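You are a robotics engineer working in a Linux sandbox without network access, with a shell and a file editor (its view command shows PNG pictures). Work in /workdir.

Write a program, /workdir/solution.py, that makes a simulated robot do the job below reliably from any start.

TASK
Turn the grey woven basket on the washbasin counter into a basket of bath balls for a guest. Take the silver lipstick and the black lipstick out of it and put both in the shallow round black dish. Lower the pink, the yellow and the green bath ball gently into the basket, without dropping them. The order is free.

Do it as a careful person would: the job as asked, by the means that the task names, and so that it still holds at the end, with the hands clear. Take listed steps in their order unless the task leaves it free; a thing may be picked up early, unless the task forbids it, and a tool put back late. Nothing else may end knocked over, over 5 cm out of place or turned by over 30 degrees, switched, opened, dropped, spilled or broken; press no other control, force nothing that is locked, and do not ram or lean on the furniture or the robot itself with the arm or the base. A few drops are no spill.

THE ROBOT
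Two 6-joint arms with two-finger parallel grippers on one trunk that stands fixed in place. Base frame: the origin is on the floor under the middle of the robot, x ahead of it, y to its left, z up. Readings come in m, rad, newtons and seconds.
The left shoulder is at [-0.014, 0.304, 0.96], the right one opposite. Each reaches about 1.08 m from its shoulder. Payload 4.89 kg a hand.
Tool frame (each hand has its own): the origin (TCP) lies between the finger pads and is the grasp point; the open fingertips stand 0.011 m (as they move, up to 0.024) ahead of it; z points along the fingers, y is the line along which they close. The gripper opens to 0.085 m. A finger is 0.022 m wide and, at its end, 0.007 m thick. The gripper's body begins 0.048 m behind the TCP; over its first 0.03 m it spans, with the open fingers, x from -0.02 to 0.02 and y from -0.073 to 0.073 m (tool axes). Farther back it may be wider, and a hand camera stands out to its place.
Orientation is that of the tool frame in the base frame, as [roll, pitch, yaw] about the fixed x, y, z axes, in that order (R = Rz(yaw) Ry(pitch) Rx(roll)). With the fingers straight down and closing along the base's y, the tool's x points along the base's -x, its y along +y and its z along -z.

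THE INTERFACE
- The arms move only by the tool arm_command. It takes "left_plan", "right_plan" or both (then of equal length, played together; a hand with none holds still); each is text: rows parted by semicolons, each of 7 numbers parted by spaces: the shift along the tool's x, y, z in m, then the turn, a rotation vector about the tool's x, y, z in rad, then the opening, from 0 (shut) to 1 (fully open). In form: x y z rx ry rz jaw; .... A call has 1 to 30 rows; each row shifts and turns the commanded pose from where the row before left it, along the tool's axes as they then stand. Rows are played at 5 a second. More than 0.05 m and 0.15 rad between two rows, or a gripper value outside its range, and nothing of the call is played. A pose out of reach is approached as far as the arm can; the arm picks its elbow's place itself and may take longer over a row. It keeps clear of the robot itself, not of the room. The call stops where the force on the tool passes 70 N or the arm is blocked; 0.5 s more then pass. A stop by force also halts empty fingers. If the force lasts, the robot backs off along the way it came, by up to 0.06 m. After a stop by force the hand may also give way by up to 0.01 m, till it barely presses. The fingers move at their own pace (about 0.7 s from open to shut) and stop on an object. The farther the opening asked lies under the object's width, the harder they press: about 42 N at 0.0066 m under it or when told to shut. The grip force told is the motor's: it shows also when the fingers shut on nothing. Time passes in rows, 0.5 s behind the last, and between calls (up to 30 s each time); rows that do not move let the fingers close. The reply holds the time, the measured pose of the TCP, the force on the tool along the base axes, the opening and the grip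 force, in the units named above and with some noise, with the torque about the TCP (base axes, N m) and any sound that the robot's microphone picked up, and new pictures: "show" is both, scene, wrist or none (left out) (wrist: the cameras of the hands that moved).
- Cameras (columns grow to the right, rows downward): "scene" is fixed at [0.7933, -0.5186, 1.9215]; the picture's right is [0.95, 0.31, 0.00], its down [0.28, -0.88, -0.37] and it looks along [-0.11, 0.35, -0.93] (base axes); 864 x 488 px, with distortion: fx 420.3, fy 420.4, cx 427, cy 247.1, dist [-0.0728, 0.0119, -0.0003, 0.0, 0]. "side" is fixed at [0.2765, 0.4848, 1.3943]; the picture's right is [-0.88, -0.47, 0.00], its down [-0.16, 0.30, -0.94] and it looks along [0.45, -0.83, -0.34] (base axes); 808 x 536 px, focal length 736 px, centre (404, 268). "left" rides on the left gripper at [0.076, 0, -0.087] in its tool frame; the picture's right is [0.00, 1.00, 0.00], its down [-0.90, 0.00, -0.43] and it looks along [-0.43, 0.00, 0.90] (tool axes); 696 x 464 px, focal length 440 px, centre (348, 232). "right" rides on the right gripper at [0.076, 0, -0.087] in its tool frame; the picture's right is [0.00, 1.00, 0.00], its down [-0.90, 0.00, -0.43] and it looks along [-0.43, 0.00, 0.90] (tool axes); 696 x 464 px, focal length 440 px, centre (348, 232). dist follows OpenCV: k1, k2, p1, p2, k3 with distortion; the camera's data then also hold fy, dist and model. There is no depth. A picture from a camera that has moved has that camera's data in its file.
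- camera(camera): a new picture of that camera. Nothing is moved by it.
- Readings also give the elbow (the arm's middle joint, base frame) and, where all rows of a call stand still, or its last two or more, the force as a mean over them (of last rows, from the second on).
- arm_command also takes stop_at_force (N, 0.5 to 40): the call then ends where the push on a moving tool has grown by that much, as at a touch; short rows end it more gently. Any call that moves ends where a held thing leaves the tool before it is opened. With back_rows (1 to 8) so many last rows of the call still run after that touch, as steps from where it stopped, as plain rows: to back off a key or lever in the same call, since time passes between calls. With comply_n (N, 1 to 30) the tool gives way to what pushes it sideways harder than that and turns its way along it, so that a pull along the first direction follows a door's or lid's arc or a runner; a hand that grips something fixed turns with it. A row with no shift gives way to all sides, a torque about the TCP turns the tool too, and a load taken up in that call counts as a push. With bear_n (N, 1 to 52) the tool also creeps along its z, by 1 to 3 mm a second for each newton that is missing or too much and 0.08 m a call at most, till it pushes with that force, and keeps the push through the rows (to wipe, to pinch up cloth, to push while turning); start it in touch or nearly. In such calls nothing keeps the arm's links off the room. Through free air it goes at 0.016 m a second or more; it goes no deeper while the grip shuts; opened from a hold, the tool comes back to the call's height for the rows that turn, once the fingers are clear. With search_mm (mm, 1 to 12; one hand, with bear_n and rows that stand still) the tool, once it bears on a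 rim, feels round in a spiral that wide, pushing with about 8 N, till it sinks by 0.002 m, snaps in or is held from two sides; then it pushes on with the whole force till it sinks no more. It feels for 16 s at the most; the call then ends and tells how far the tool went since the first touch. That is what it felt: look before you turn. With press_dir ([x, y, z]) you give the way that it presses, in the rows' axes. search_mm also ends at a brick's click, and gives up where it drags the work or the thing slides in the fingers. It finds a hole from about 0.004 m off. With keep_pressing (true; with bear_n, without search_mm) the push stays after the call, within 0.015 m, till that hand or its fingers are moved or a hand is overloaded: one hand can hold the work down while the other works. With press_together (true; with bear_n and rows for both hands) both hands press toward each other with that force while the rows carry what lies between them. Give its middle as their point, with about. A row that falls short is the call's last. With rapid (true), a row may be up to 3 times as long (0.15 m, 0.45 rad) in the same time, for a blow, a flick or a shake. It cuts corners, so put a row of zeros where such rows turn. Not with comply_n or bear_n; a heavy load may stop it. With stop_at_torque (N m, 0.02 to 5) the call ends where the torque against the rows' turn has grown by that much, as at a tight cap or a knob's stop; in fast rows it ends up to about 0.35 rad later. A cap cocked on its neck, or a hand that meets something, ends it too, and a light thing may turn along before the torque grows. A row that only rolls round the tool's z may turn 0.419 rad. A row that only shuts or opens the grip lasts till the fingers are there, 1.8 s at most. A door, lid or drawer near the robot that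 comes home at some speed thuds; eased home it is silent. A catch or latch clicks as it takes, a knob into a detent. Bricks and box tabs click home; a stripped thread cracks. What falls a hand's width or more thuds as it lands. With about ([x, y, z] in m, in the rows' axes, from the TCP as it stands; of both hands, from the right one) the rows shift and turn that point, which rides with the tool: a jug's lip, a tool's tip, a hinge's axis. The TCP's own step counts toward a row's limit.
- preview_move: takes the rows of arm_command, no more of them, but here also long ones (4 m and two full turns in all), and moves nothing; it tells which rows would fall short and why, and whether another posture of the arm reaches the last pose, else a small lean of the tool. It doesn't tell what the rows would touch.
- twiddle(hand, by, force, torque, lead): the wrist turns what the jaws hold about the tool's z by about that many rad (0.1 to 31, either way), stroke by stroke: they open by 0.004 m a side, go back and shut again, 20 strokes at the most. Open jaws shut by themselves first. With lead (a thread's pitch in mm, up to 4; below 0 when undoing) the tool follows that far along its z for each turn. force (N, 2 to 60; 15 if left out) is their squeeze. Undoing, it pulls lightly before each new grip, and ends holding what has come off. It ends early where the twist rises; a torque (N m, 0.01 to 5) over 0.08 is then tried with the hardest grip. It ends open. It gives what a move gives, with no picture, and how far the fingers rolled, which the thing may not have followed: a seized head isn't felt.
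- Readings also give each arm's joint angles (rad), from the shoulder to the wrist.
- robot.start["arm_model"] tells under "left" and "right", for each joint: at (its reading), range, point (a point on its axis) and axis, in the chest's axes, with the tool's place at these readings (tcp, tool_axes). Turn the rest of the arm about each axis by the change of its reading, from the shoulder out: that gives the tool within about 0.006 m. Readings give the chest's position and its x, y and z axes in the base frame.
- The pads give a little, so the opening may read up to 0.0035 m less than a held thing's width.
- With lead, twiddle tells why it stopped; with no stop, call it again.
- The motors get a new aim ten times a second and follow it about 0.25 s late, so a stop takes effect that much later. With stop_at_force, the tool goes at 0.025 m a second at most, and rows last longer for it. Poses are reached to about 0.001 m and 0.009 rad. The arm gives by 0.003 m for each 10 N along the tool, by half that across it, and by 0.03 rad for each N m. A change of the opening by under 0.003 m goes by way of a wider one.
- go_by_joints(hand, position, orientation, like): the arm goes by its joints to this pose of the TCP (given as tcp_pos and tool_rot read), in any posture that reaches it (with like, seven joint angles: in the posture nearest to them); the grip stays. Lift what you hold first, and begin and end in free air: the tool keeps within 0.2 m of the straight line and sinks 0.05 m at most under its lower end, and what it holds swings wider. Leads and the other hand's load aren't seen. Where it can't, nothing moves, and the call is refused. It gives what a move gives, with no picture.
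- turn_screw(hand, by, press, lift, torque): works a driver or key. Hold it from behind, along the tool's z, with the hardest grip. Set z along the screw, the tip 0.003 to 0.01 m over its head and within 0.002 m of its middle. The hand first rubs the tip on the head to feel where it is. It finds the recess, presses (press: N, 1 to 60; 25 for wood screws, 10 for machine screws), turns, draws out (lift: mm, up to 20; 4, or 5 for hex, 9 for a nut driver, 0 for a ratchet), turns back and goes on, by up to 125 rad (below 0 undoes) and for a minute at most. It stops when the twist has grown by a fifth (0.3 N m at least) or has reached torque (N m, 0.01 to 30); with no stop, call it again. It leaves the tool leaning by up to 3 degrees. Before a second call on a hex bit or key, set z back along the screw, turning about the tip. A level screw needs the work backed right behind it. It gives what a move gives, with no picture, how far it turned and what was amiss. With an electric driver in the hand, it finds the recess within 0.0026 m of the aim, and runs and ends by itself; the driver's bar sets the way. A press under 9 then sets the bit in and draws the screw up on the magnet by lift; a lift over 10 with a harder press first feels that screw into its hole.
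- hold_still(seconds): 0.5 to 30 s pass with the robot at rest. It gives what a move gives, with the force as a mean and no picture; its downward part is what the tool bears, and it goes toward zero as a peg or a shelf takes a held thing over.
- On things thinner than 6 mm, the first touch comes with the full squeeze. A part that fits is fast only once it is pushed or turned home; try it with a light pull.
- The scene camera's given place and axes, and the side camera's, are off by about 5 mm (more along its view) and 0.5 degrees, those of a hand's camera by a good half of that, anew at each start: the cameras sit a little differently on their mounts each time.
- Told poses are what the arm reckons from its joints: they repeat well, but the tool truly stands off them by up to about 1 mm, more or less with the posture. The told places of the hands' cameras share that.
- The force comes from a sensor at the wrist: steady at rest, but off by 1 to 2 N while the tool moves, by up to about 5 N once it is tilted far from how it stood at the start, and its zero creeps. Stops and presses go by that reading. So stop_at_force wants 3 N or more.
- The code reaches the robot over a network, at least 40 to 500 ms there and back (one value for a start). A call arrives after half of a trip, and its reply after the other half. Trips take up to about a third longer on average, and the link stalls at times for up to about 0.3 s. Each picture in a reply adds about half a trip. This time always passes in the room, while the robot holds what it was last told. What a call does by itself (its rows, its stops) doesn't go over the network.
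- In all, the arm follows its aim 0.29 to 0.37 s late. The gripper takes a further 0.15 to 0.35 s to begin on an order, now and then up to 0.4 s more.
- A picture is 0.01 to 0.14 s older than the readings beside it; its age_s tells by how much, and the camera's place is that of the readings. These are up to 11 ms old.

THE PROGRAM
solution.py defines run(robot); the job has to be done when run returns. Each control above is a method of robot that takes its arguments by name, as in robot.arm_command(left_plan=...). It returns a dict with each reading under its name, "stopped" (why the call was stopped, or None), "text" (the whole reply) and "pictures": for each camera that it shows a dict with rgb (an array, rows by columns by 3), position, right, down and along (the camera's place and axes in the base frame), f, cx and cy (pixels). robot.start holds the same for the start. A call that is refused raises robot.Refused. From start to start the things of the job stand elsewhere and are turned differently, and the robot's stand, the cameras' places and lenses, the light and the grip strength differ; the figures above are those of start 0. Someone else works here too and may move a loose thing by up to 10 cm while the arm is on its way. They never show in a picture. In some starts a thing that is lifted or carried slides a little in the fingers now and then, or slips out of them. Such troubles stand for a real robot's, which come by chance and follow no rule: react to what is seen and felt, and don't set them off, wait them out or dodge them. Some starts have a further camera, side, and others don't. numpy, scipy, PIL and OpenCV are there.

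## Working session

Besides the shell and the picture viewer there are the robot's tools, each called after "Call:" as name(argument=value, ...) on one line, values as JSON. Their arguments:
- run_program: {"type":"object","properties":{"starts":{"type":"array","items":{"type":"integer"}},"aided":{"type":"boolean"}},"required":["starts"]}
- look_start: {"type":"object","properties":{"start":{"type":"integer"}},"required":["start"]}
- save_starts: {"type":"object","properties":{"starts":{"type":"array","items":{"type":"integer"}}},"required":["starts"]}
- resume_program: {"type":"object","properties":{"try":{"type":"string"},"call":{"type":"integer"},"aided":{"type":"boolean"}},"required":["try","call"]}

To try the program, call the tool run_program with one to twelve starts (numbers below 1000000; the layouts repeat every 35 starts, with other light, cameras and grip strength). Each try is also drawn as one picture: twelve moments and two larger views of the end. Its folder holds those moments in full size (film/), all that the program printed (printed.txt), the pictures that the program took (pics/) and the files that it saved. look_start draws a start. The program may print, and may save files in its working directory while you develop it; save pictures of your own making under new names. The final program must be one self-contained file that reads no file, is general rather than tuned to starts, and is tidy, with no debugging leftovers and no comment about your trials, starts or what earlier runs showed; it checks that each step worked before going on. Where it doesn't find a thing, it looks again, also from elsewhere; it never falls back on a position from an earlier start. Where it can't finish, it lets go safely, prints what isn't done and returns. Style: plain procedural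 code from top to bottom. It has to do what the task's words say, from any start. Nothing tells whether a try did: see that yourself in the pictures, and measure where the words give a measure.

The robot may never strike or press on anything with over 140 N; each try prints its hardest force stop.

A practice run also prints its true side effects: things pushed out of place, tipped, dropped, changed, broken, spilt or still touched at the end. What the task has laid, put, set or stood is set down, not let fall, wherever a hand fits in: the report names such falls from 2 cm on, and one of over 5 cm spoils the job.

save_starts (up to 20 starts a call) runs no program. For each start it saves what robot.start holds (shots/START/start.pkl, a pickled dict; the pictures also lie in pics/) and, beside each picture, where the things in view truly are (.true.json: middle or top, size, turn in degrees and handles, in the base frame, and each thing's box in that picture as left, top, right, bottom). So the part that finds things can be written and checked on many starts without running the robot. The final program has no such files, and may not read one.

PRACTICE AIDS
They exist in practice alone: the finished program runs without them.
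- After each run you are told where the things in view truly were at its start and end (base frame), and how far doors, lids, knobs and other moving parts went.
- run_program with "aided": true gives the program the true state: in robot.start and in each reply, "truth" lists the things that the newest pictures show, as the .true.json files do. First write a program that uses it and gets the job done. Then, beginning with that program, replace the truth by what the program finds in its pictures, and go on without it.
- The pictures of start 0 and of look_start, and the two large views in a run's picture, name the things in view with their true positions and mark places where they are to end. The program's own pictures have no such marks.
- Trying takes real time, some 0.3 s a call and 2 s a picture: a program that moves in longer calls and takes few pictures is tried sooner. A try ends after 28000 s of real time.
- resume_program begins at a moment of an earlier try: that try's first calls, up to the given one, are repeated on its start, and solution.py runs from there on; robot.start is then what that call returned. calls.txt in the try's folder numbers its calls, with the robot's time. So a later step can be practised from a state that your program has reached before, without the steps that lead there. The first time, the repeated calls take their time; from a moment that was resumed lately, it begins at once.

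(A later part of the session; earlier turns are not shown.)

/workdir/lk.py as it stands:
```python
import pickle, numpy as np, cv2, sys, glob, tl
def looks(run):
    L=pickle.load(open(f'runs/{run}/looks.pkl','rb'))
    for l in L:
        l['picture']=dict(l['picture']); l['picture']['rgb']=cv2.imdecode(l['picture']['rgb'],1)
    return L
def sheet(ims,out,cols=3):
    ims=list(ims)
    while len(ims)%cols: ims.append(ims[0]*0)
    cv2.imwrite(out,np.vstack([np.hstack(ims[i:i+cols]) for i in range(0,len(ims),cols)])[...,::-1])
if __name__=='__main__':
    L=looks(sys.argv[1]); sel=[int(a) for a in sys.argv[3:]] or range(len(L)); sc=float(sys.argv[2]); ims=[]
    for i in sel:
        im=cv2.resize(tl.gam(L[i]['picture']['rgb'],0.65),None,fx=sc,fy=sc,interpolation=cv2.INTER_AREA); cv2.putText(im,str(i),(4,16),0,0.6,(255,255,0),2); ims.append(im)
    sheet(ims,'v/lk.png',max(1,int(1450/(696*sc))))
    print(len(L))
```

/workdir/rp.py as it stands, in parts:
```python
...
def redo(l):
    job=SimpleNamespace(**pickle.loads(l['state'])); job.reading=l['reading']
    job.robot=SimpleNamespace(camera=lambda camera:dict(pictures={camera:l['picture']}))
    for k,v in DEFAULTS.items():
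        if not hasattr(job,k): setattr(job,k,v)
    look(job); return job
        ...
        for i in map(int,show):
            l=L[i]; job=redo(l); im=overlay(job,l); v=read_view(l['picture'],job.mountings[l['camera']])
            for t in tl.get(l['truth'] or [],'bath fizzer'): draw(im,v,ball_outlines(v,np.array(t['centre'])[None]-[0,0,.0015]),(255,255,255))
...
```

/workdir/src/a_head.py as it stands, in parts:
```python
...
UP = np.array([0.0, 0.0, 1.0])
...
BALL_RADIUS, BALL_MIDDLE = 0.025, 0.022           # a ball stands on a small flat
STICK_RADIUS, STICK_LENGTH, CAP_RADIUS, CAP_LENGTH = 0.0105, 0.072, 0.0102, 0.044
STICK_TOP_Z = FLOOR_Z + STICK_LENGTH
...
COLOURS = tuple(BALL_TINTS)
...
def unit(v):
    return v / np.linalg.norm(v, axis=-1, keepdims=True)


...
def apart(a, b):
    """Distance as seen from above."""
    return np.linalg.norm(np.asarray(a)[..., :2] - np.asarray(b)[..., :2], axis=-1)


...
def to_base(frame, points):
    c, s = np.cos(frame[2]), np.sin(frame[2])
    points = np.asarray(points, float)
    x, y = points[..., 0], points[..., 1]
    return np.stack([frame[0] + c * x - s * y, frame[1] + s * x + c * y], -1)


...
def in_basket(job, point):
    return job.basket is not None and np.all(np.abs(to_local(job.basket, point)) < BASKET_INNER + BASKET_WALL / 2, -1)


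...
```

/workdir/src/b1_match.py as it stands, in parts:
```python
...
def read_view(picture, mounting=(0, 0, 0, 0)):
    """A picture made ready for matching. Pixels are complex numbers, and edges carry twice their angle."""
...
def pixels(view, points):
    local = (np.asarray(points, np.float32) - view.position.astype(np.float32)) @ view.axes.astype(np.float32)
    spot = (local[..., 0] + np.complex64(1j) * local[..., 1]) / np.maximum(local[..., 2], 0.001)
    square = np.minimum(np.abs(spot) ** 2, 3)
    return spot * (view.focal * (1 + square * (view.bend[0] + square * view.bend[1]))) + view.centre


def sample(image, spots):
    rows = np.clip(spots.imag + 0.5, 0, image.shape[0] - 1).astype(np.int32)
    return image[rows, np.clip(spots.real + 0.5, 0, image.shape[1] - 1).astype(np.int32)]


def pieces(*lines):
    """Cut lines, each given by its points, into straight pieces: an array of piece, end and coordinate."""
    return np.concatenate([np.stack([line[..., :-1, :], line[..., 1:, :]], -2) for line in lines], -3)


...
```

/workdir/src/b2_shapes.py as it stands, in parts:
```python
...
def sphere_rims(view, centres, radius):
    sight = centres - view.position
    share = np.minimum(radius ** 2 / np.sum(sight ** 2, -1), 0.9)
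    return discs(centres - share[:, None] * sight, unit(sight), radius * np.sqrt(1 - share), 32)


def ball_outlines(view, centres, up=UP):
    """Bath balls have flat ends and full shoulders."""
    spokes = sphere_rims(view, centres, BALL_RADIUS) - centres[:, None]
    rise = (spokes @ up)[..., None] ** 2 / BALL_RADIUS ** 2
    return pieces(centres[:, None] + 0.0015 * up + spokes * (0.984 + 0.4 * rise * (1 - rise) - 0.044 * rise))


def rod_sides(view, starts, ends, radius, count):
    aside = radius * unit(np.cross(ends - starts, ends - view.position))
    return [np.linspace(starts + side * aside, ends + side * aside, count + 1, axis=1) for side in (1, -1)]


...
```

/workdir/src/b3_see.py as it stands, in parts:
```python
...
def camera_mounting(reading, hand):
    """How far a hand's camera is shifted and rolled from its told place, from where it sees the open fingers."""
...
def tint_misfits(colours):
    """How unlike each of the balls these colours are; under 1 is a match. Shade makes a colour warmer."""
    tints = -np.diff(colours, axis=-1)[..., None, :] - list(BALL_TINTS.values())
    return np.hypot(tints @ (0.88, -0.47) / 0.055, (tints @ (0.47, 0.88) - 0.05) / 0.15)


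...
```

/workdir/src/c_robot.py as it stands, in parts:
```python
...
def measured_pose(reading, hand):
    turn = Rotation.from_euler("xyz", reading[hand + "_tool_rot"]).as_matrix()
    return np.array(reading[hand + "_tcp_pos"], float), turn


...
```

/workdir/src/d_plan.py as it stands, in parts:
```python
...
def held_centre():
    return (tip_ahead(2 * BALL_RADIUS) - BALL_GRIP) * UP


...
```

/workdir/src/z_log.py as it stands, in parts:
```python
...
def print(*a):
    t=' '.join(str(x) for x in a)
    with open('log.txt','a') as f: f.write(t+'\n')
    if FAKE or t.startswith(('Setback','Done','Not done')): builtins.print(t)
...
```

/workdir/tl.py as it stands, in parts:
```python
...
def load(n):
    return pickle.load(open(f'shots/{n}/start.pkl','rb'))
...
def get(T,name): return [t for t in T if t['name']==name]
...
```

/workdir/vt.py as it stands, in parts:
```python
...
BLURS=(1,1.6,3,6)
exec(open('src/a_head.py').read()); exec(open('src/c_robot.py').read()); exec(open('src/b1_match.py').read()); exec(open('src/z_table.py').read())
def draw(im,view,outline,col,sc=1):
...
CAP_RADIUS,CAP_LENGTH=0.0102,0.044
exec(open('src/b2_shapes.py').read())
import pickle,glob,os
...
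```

View /workdir/v/p.png

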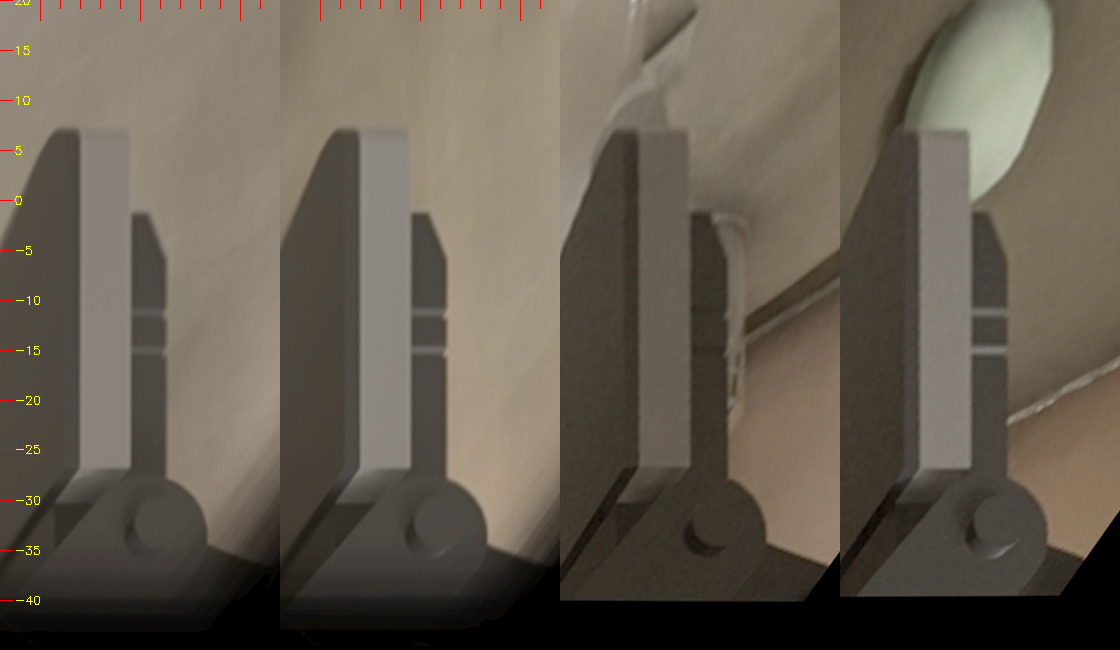

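```bash
cd /workdir; cat > ev.py <<'EOF'
"""ev.py RUN.. : redo each logged look from its logged state with the present code, errors of what was updated"""
import sys
exec(open('rp.py').read().split("if __name__")[0])
E={k:[] for k in ('basket','dish','ball','ballin','stick','held','nominal')}
for run in sys.argv[1:]:
    run=os.path.basename(run); S=pickle.load(open(f'runs/{run}/start.pkl','rb')); M={h:camera_mounting(S,h) for h in ('left','right')}
    for i,l in enumerate(lk.looks(run)):
        if l['camera'] not in M or not l['truth']: continue
        st=pickle.loads(l['state']); st['mountings']=M; l['state']=pickle.dumps(st); job=redo(l); T=l['truth']; place,turn=measured_pose(l['reading'],l['camera'])
        cam=l['picture']['position']
        def rec(k,est,true):
            d=(np.asarray(est)[:2]-np.asarray(true)[:2])*1e3; r=unit((np.asarray(true)[:2]-cam[:2])); E[k].append((np.hypot(*d),d@r,d@turn[:2,0],d@turn[:2,1]))
            if np.hypot(*d)>LIM if (LIM:=float(os.environ.get('LIM',5))) else 0: print(run,i,k,'%.1f'%np.hypot(*d),'h %.2f'%cam[2])
        for t in tl.get(T,'woven basket'):
            if job.basket is not None and not np.array_equal(job.basket,st['basket']): rec('basket',job.basket,t['centre'])
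        for t in tl.get(T,'ring dish'):
            if job.dish is not None and not np.array_equal(job.dish,st['dish']): rec('dish',job.dish,to_base([*t['centre'][:2],np.radians(t['yaw'])],(-.0007,.0018)))
        tb=[np.array(t['centre']) for t in tl.get(T,'bath fizzer')]
        for c,b in job.balls.items():
            if not np.array_equal(b,st['balls'].get(c)) and tb: rec('ballin' if in_basket(job,b) else 'ball',b,min(tb,key=lambda t:np.linalg.norm(t-b)))
        ts=[np.array(t['centre']) for t in tl.get(T,'lipstick')]
        for s in job.sticks:
            if not any(np.array_equal(s,o) for o in st['sticks']) and ts: rec('stick',s.mean(0),min(ts,key=lambda t:apart(t,s.mean(0))))
        if job.load and job.load.colour:
            b=min(tb,key=lambda t:np.linalg.norm(t-place)); tr=(b-place)@turn-.002*job.load.up
            E['held'].append((0,*(job.load.spheres[0,:3]-tr)*1e3)); E['nominal'].append((0,*(held_centre()-tr)*1e3))
            if os.environ.get('HELD'): print(run,i,'held fit',(job.load.spheres[0,:3]-held_centre())*1e3,'true',(tr-held_centre())*1e3)
for k,e in E.items():
    if e: e=np.array(e); print(k,len(e),'pct',np.percentile(e[:,0],[50,90,100]),'mean(radial,x,y | x,y,z)',e[:,1:].mean(0),'sd',e[:,1:].std(0))
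EOF
HELD=1 python ev.py runs/011*
```

```text
011_start0 1 ball 6.0 h 1.29
011_start0 12 held fit [0.1 0.  1.4] true [-2.7  0.4  2.5]
011_start0 18 ballin 5.6 h 1.07
011_start0 19 held fit [ 0.2  0.  -0.6] true [-3.  -0.7  0.6]
011_start0 22 held fit [ 4.8  0.  -3.3] true [-2.  -0.3  1.8]
011_start0 23 held fit [ 5.   0.  -3.5] true [-1.7 -0.1  0.9]
011_start0 24 held fit [ 5.2  0.  -3.2] true [-1.2 -0.3  1.5]
011_start1 1 ball 6.1 h 1.29
011_start1 9 stick 130.0 h 1.07
011_start1 14 held fit [0.1 0.  0.9] true [-1.1 -0.3 -0.1]
011_start1 22 held fit [ 0.9  0.  -1.2] true [-1.4 -0.5  1.1]
011_start1 25 held fit [ 3.7  0.  -2.4] true [-1.5 -0.8  2.1]
011_start2 1 ball 5.8 h 1.29
011_start2 2 ball 5.8 h 1.16
011_start2 3 basket 5.7 h 1.17
011_start2 3 dish 5.1 h 1.17
011_start2 13 held fit [-1.   0.   1.3] true [-0.7  1.3 -0.2]
011_start2 18 ball 7.2 h 1.13
011_start2 18 ball 5.3 h 1.13
011_start2 19 ball 5.3 h 1.01
011_start2 19 ball 5.1 h 1.01
011_start2 20 held fit [ 5.7  0.  -0.8] true [-1.5 -1.7  7.2]
011_start2 23 dish 7.0 h 1.29
011_start2 23 ball 5.5 h 1.29
011_start2 25 held fit [1.1 0.  4.3] true [-3.1 -0.9  1.4]
basket 43 pct [1.7 2.6 5.7] mean(radial,x,y | x,y,z) [-0.3  0.4  0.6] sd [1.3 1.2 1.4]
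dish 37 pct [1.7 3.8 7. ] mean(radial,x,y | x,y,z) [ 0.1 -0.3  0.6] sd [2.  1.7 1.7]
ball 46 pct [3.1 5.6 7.2] mean(radial,x,y | x,y,z) [-3.   1.4  1.1] sd [1.6 1.8 2.4]
ballin 54 pct [1.9 3.4 5.6] mean(radial,x,y | x,y,z) [-1.4  0.6  0.8] sd [1.4 1.5 1.5]
stick 62 pct [  1.6   2.9 130. ] mean(radial,x,y | x,y,z) [-1.4  0.3  2.9] sd [14.7  4.  15.9]
held 11 pct [0. 0. 0.] mean(radial,x,y | x,y,z) [ 4.1  0.4 -2.4] sd [2.4 0.7 3.2]
nominal 11 pct [0. 0. 0.] mean(radial,x,y | x,y,z) [ 1.8  0.4 -1.7] sd [0.8 0.7 1.9]
```

```bash
cd /workdir; cat pl.py; cat > t_prof.py <<'EOF'
import sys
exec(open('rp.py').read().split("if __name__")[0])
rs=np.arange(0.017,0.034,0.00025); acc={c:np.zeros((19,len(rs))) for c in COLOURS}; cnt={c:np.zeros(19) for c in COLOURS}
for run in sys.argv[1:]:
    run=os.path.basename(run); S=pickle.load(open(f'runs/{run}/start.pkl','rb')); M={h:camera_mounting(S,h) for h in ('left','right')}
    for i,l in enumerate(lk.looks(run)):
        if l['camera'] not in M or not l['truth']: continue
        v=read_view(l['picture'],M[l['camera']]); st=pickle.loads(l['state']); place,turn=measured_pose(l['reading'],l['camera'])
        lg=np.log(cv2.GaussianBlur(l['picture']['rgb'].astype(np.float32),(0,0),1)+40)
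        for t in tl.get(l['truth'],'bath fizzer'):
            c=np.array(t['centre']); held=np.linalg.norm(c-place)<.04
            if t['tilt']>6 or (c[2]>0.8755 and not held) or np.linalg.norm(c-v.position)>.33: continue
            p=pixels(v,c)
            if not(60<p.real<636 and 60<p.imag<400): continue
            col=sample(v.colour,pixels(v,c+.01*UP)[None]); w=np.percentile(v.colour,60,axis=(0,1)); name=COLOURS[tint_misfits(col-w)[0].argmin()]
            n=(sphere_rims(v,c[None],.025)[0][:-1]-c)/.025
            for d in n:
                P=pixels(v,c+rs[:,None]*d); f=cv2.remap(lg,P.real.astype(np.float32)[None],P.imag.astype(np.float32)[None],cv2.INTER_LINEAR)[0]
                g=np.linalg.norm(np.gradient(f,axis=0),axis=1); g/=g.max()+.02; k=int(round((d[2]+1)*9)); acc[name][k]+=g; cnt[name][k]+=1
for c in COLOURS:
    print(c); print(' z',np.linspace(-1,1,19)*10); print(' r',rs[acc[c].argmax(1)]*1e3); print(' n',cnt[c])
cv2.imwrite('v/p.png',cv2.resize(np.hstack([acc[c]/(acc[c].max(1,keepdims=True)+1e-9)*255 for c in COLOURS])[::-1],None,fx=6,fy=20,interpolation=0))
EOF
python t_prof.py runs/009* runs/010* runs/011*
```

```text
import numpy as np, cv2
def scatter(groups,title='',W=460,H=360):
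    im=np.full((H,W,3),255,np.uint8); P=np.vstack([np.reshape(g,(-1,2)) for g,_ in groups]); lo,hi=P.min(0),P.max(0)+1e-9
    f=lambda p:(int(40+(p[0]-lo[0])/(hi[0]-lo[0])*(W-50)),int(H-25-(p[1]-lo[1])/(hi[1]-lo[1])*(H-45)))
    for a in (0,1):
        st=10**np.floor(np.log10((hi[a]-lo[a])/2)); st*=1 if (hi[a]-lo[a])/st<10 else 2
        for t in np.arange(np.ceil(lo[a]/st),hi[a]/st)*st:
            p=lo.copy(); p[a]=t; q=hi.copy(); q[a]=t; cv2.line(im,f(p),f(q),(225,225,225)); x,y=f(p)
            cv2.putText(im,'%g'%round(t,4),(x-10,y+15) if a==0 else (2,y+4),0,.36,(0,0,0),1)
    for g,c in groups:
        for p in np.reshape(g,(-1,2)): cv2.circle(im,f(p),2,c,-1)
    cv2.putText(im,title,(45,13),0,.5,(0,0,0),1); return im
pink
 z [-10.   -8.9  -7.8  -6.7  -5.6  -4.4  -3.3  -2.2  -1.1   0.    1.1   2.2   3.3   4.4   5.6   6.7   7.8   8.9  10. ]
 r [17.  17.  25.5 31.3 27.5 27.5 27.3 26.3 25.5 24.8 24.5 24.  23.8 24.3 24.8 24.8 24.3 24.5 17. ]
 n [  0.   0.   7.  64. 131. 176. 182. 165. 151. 142. 139. 143. 172. 175. 190. 167. 101.   7.   0.]
yellow
 z [-10.   -8.9  -7.8  -6.7  -5.6  -4.4  -3.3  -2.2  -1.1   0.    1.1   2.2   3.3   4.4   5.6   6.7   7.8   8.9  10. ]
 r [17.  17.  24.3 32.5 29.5 27.  26.8 26.5 25.5 25.  24.5 24.  23.3 24.  24.8 24.3 25.8 33.8 17. ]
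 n [  0.   0.   8.  27.  60. 134. 107. 138. 123. 104.  96. 108. 121. 139. 111. 121.  69.   6.   0.]
green
 z [-10.   -8.9  -7.8  -6.7  -5.6  -4.4  -3.3  -2.2  -1.1   0.    1.1   2.2   3.3   4.4   5.6   6.7   7.8   8.9  10. ]
 r [17.  17.  31.  25.8 28.8 27.5 27.  26.3 25.5 24.8 24.3 24.  23.8 24.3 24.8 25.  25.  23.  17. ]
 n [  0.   0.   3.  32.  85. 236. 264. 412. 348. 283. 274. 296. 343. 419. 245. 220.  89.   3.   0.][ WARN:0@44.719] global loadsave.cpp:1063 imwrite_ Unsupported depth image for selected encoder is fallbacked to CV_8U.
```

```bash
cd /workdir; python - <<'EOF'
s=open('src/b2_shapes.py').read()
a=s.index('def ball_outlines'); b=s.index('def rod_sides')
s=s[:a]+'''def ball_outlines(view, centres, up=UP):
    """A bath ball is fuller toward its flat foot than toward its top."""
    spokes = (sphere_rims(view, centres, BALL_RADIUS) - centres[:, None]) / BALL_RADIUS
    radii = np.interp(spokes @ up, *BALL_PROFILE)
    return pieces(centres[:, None] + 0.0015 * up + spokes * radii[..., None])


'''+s[b:]
open('src/b2_shapes.py','w').write(s)
s=open('src/a_head.py').read()
s=s.replace("STICK_RADIUS, STICK_LENGTH,","BALL_PROFILE = ((-1, -0.6, -0.35, 0, 0.33, 0.6, 1), (0.024, 0.0277, 0.0271, 0.0248, 0.0238, 0.0248, 0.024))\nSTICK_RADIUS, STICK_LENGTH,",1)
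open('src/a_head.py','w').write(s)
EOF
HELD=1 python ev.py runs/011*
```

```text
011_start0 12 held fit [-1.1  0.  -0.3] true [-2.7  0.4  2.5]
011_start0 19 held fit [-0.4  0.  -2.4] true [-3.  -0.7  0.6]
011_start0 22 held fit [ 5.   0.  -3.9] true [-2.  -0.3  1.8]
011_start0 23 held fit [ 5.   0.  -3.5] true [-1.7 -0.1  0.9]
011_start0 24 held fit [ 5.8  0.  -4.7] true [-1.2 -0.3  1.5]
011_start1 9 stick 130.0 h 1.07
011_start1 14 held fit [-0.6  0.  -3.1] true [-1.1 -0.3 -0.1]
011_start1 22 held fit [ 0.  0. -3.] true [-1.4 -0.5  1.1]
011_start1 25 held fit [ 0.1  0.  -3.3] true [-1.5 -0.8  2.1]
011_start2 3 basket 5.7 h 1.17
011_start2 3 dish 5.1 h 1.17
011_start2 13 held fit [-1.8  0.   0.5] true [-0.7  1.3 -0.2]
011_start2 20 held fit [ 6.4  0.  -2.2] true [-1.5 -1.7  7.2]
011_start2 23 dish 7.0 h 1.29
011_start2 23 ball 5.2 h 1.29
011_start2 25 held fit [0. 0. 0.] true [-3.1 -0.9  1.4]
basket 43 pct [1.7 2.5 5.7] mean(radial,x,y | x,y,z) [-0.3  0.4  0.6] sd [1.3 1.2 1.4]
dish 37 pct [1.7 3.8 7. ] mean(radial,x,y | x,y,z) [ 0.1 -0.3  0.6] sd [2.  1.7 1.7]
ball 46 pct [1.5 3.3 5.2] mean(radial,x,y | x,y,z) [-0.8  0.4  0.8] sd [1.6 1.2 1.4]
ballin 54 pct [1.7 2.6 3.9] mean(radial,x,y | x,y,z) [-0.2 -0.2  0.8] sd [1.3 1.  1.4]
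stick 62 pct [  1.6   2.9 130. ] mean(radial,x,y | x,y,z) [-1.4  0.3  2.9] sd [14.7  4.  15.9]
held 11 pct [0. 0. 0.] mean(radial,x,y | x,y,z) [ 3.5  0.4 -4.1] sd [3.  0.7 2.5]
nominal 11 pct [0. 0. 0.] mean(radial,x,y | x,y,z) [ 1.8  0.4 -1.7] sd [0.8 0.7 1.9]
```

```bash
cd /workdir; python - <<'EOF'
s=open('rp.py').read()
s=s.replace("l=L[i]; job=redo(l);","l=L[i]; st=pickle.loads(l['state']); S=pickle.load(open(f'runs/{os.path.basename(run)}/start.pkl','rb')); st['mountings']={l['camera']:camera_mounting(S,l['camera'])}; l['state']=pickle.dumps(st); job=redo(l);")
open('rp.py','w').write(s)
EOF
python rp.py 011_start0:12:22 011_start2:20 011_start1:14; python - <<'EOF'
import sys; sys.path.insert(0,'/workdir')
import os; os.chdir('/workdir')
import lk,tl,numpy as np
for run,i in (('011_start0',12),('011_start0',22),('011_start2',20),('011_start1',14)):
    l=lk.looks(run)[i]; print(run,i,l['reading']['right_tcp_pos'],np.degrees(l['reading']['right_tool_rot']).round(),l['reading']['right_opening'],[(t['centre'],t['tilt'],t['size']) for t in tl.get(l['truth'],'bath fizzer') if t['centre'][2]>.92])
EOF
```

```text
011_start0 12 [0.8193, -0.312, 1.0037] [-180.    0.  171.] 0.0495 [([0.822, -0.312, 0.986], 0, [0.05, 0.05, 0.047])]
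011_start0 22 [0.8158, -0.2947, 1.002] [-174.   12.  -62.] 0.0488 [([0.815, -0.288, 0.986], 12, [0.05, 0.05, 0.047])]
011_start2 20 [0.7891, -0.3028, 1.002] [-162.   -0.   17.] 0.0447 [([0.784, -0.295, 0.981], 36, [0.05, 0.05, 0.047])]
011_start1 14 [0.7949, -0.3008, 1.0031] [ 180.    0. -175.] 0.0481 [([0.796, -0.301, 0.988], 0, [0.05, 0.05, 0.047])]
```

View /workdir/v/p.png

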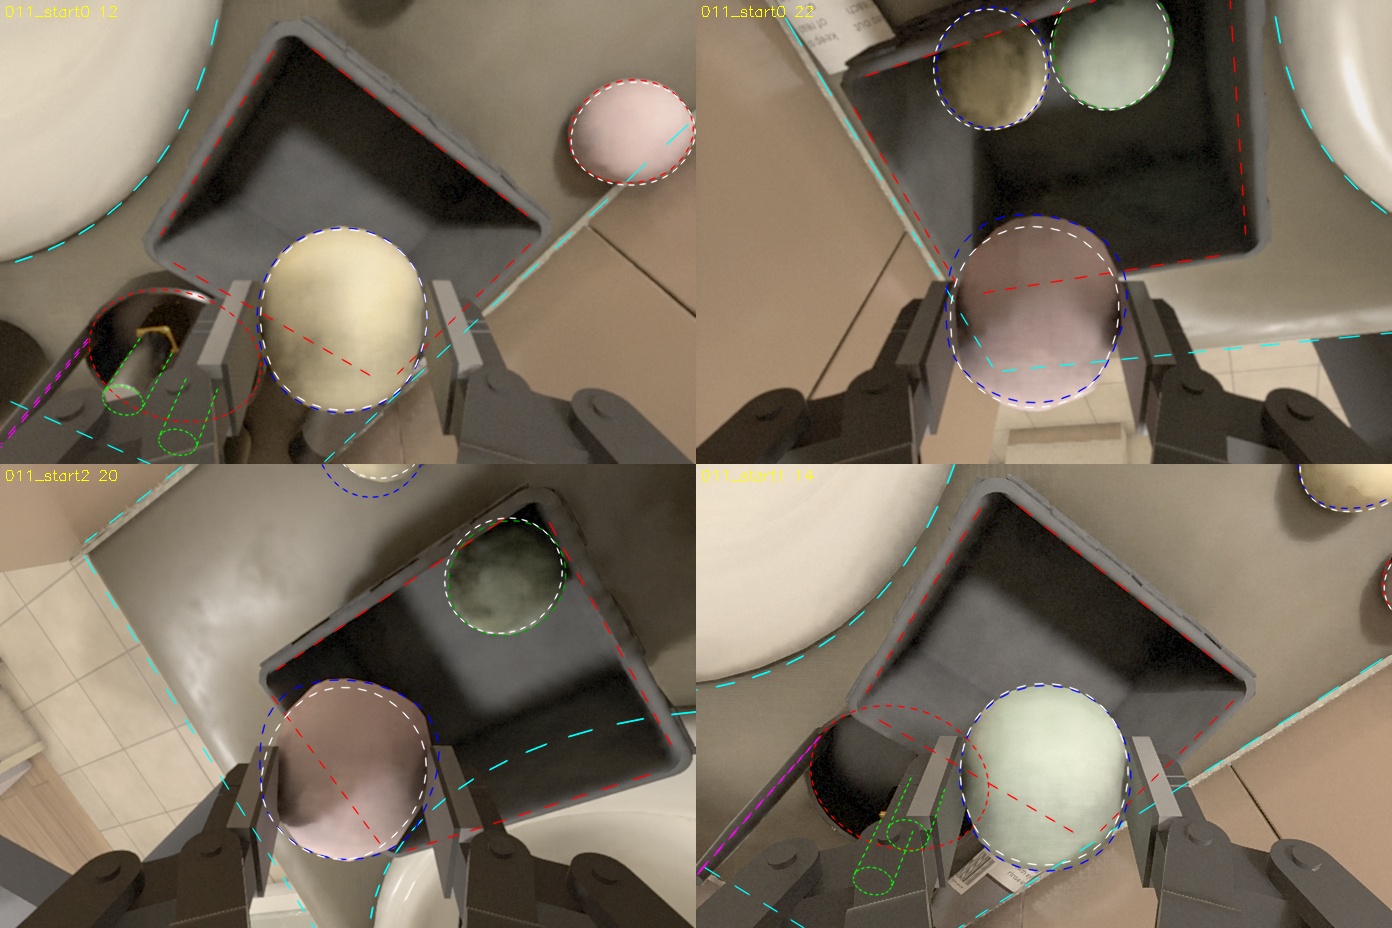

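```bash
cd /workdir; grep -A22 -n "saw\[19\]" runs/011_start2/log.txt | cut -c1-170; grep -h -B0 -A1 "== put_ball" runs/0{09,10,11}*/printed.txt runs/011*/log.txt 2>/dev/null | head -0; python - <<'EOF'
import sys,os,glob,pickle; sys.path.insert(0,'/workdir'); os.chdir('/workdir')
import tl,numpy as np
from scipy.spatial.transform import Rotation
from types import SimpleNamespace
np.set_printoptions(precision=1,suppress=True)
for run in sorted(glob.glob('runs/01*/looks.pkl')):
    out=[]
    for i,l in enumerate(pickle.load(open(run,'rb'))):
        h=l['camera']
        if h not in('left','right'): continue
        p=np.array(l['reading'][h+'_tcp_pos']); R=Rotation.from_euler('xyz',l['reading'][h+'_tool_rot']).as_matrix()
        for t in tl.get(l['truth'] or [],'bath fizzer'):
            if np.linalg.norm(p-t['centre'])<.04: out.append('%s w%.1f'%((t['centre']-p)@R*1e3,l['reading'][h+'_opening']*1e3))
    print(run[5:-10],' | '.join(out))
EOF
```

```text
136:    saw[19] s 3 di 6 s 2 b 7 bk 3 b 9 b 5 s 3 s 2 posts 1   0.3s
137-    basket_place right [ 0.7885 -0.3026  0.8988] lean 18 cost 8.68 lift 6.5  0.5s
138-    plan_ball right [ 0.7956 -0.1593  0.8858] lean 37 cost 1.76   0.6s
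139-#92 t168.7 cpu21 arm r [0.7961, -0.1591, 0.9832] [-170.0, 36.0, -129.0] F [-2.2, -1.7, 1.0] w 0.0619 
140-#93 t173.2 cpu21 arm r [0.7949, -0.1594, 0.8898] [-170.0, 36.0, -129.0] F [-2.1, -1.8, 0.2] w 0.0619 
141-#94 t174.6 cpu21 arm r [0.7957, -0.159, 0.8854] [-170.0, 36.0, -129.0] F [-1.8, -1.8, 0.5] w 0.0619 
142-#95 t177.0 cpu21 arm r [0.7955, -0.1595, 0.8877] [-170.0, 35.0, -129.0] F [-2.3, -2.0, 3.5] w 0.0473 
143-#96 t179.2 cpu21 arm r [0.7956, -0.1596, 0.9155] [-170.0, 35.0, -129.0] F [-1.8, -1.6, -0.3] w 0.0447 
144-#97 t180.9 cpu21 arm r [0.7955, -0.1596, 1.0034] [-170.0, 35.0, -129.0] F [-2.0, -1.7, -0.4] w 0.0447 
145-== put_ball
146-    basket_place right [ 0.7885 -0.3026  0.8988] lean 18 cost 9.57 lift 6.5  0.4s
147-#98 t188.1 cpu21 arm r [0.7897, -0.2897, 1.0025] [-164.0, -9.0, 34.0] F [-1.3, -0.1, -0.9] w 0.0447 
148-#99 t189.4 cpu21 arm r [0.7891, -0.3028, 1.002] [-162.0, -0.0, 17.0] F [-1.1, 0.0, -1.3] w 0.0447 
149-#100 camera right
150-    saw[20] s 3 di 6 s 2 bk 2 b 9 b 3 s 3 s 2 posts 1   0.3s
151-    basket_place right [ 0.7864 -0.3032  0.9049] lean 18 cost 7.69 lift 11.0  0.5s
152-#101 t191.3 cpu22 arm r [0.7861, -0.303, 1.0024] [-162.0, -0.0, 17.0] F [-1.0, 0.2, -1.4] w 0.0443 
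153-#102 t195.2 cpu22 arm r [0.7861, -0.3027, 0.9248] [-162.0, -0.0, 17.0] F [-0.1, 0.5, -0.3] w 0.0443 
154-#103 t198.1 cpu22 arm r [0.7863, -0.3025, 0.9079] [-162.0, -0.0, 17.0] F [-0.7, 0.1, 0.6] w 0.0443 ['stopped in row 11 (right hand): the force on the tool changed by 
155-#104 t199.7 cpu22 arm r [0.7863, -0.3024, 0.9079] [-162.0, -0.0, 17.0] F [-0.9, 0.0, -0.3] w 0.0544 
156-#105 t201.2 cpu22 arm r [0.7865, -0.3035, 0.938] [-162.0, -0.0, 17.0] F [-1.3, 0.5, -0.8] w 0.0544 
157-#106 t202.6 cpu22 arm r [0.7861, -0.3023, 0.9823] [-162.0, -0.0, 17.0] F [-1.2, -0.1, -0.9] w 0.0544 
158-#107 t204.1 cpu22 arm r [0.7599, -0.3293, 1.0341] [180.0, -15.0, 15.0] F [-0.8, -0.5, -0.7] w 0.0544 
010_start10 [ 0.   0.6 15.8] w48.8 | [ 0.2  1.  15.8] w48.0 | [ 0.4 -1.2 16.5] w49.1 | [ 0.1 -1.1 17.3] w49.1 | [-0.  -0.9 17.2] w49.1
010_start12 [-0.3 -0.3 15.2] w48.0 | [-1.   1.1 16.3] w49.6 | [ 0.2 -0.6 17.6] w49.2
010_start13 [ 0.4  0.2 16.9] w49.7 | [-0.7 -1.9 15.8] w49.7
010_start21 [ 0.9 -0.5 15.3] w49.9 | [-0.2 -0.7 15.7] w49.7 | [-1.1 -0.7 17. ] w49.7
010_start23 [ 0.4 -1.  15.9] w48.0 | [-0.4  1.  16.1] w49.6 | [-2.2 -1.  17.4] w49.9
010_start3 [ 0.4 -1.2 18. ] w48.4 | [ 0.4 -1.3 16.5] w48.4 | [ 0.5  0.8 19.6] w47.6
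010_start31 [-0.1 -0.4 16.1] w49.3 | [-0.5  0.9 15.9] w48.3 | [-0.8 -0.7 16.6] w50.4
010_start7 [-0.6  0.2 15.7] w48.4 | [-0.2  2.2 16.4] w48.0 | [ 0.  -1.1 15.7] w49.2
011_start0 [-2.7  0.4 17.7] w49.5 | [-3.  -1.3 15.8] w48.8 | [-2.8 -0.6 17.1] w48.8 | [-2.5 -0.4 16.2] w48.8 | [-2.  -0.6 16.9] w48.8
011_start1 [-1.1 -0.3 15.1] w48.1 | [-1.4 -1.  16.3] w50.0 | [-2.7 -0.5 17.7] w48.8
011_start2 [-0.7  1.3 15. ] w48.7 | [-2.7 -1.9 22.7] w44.7 | [-3.9 -0.9 16.7] w49.6
```

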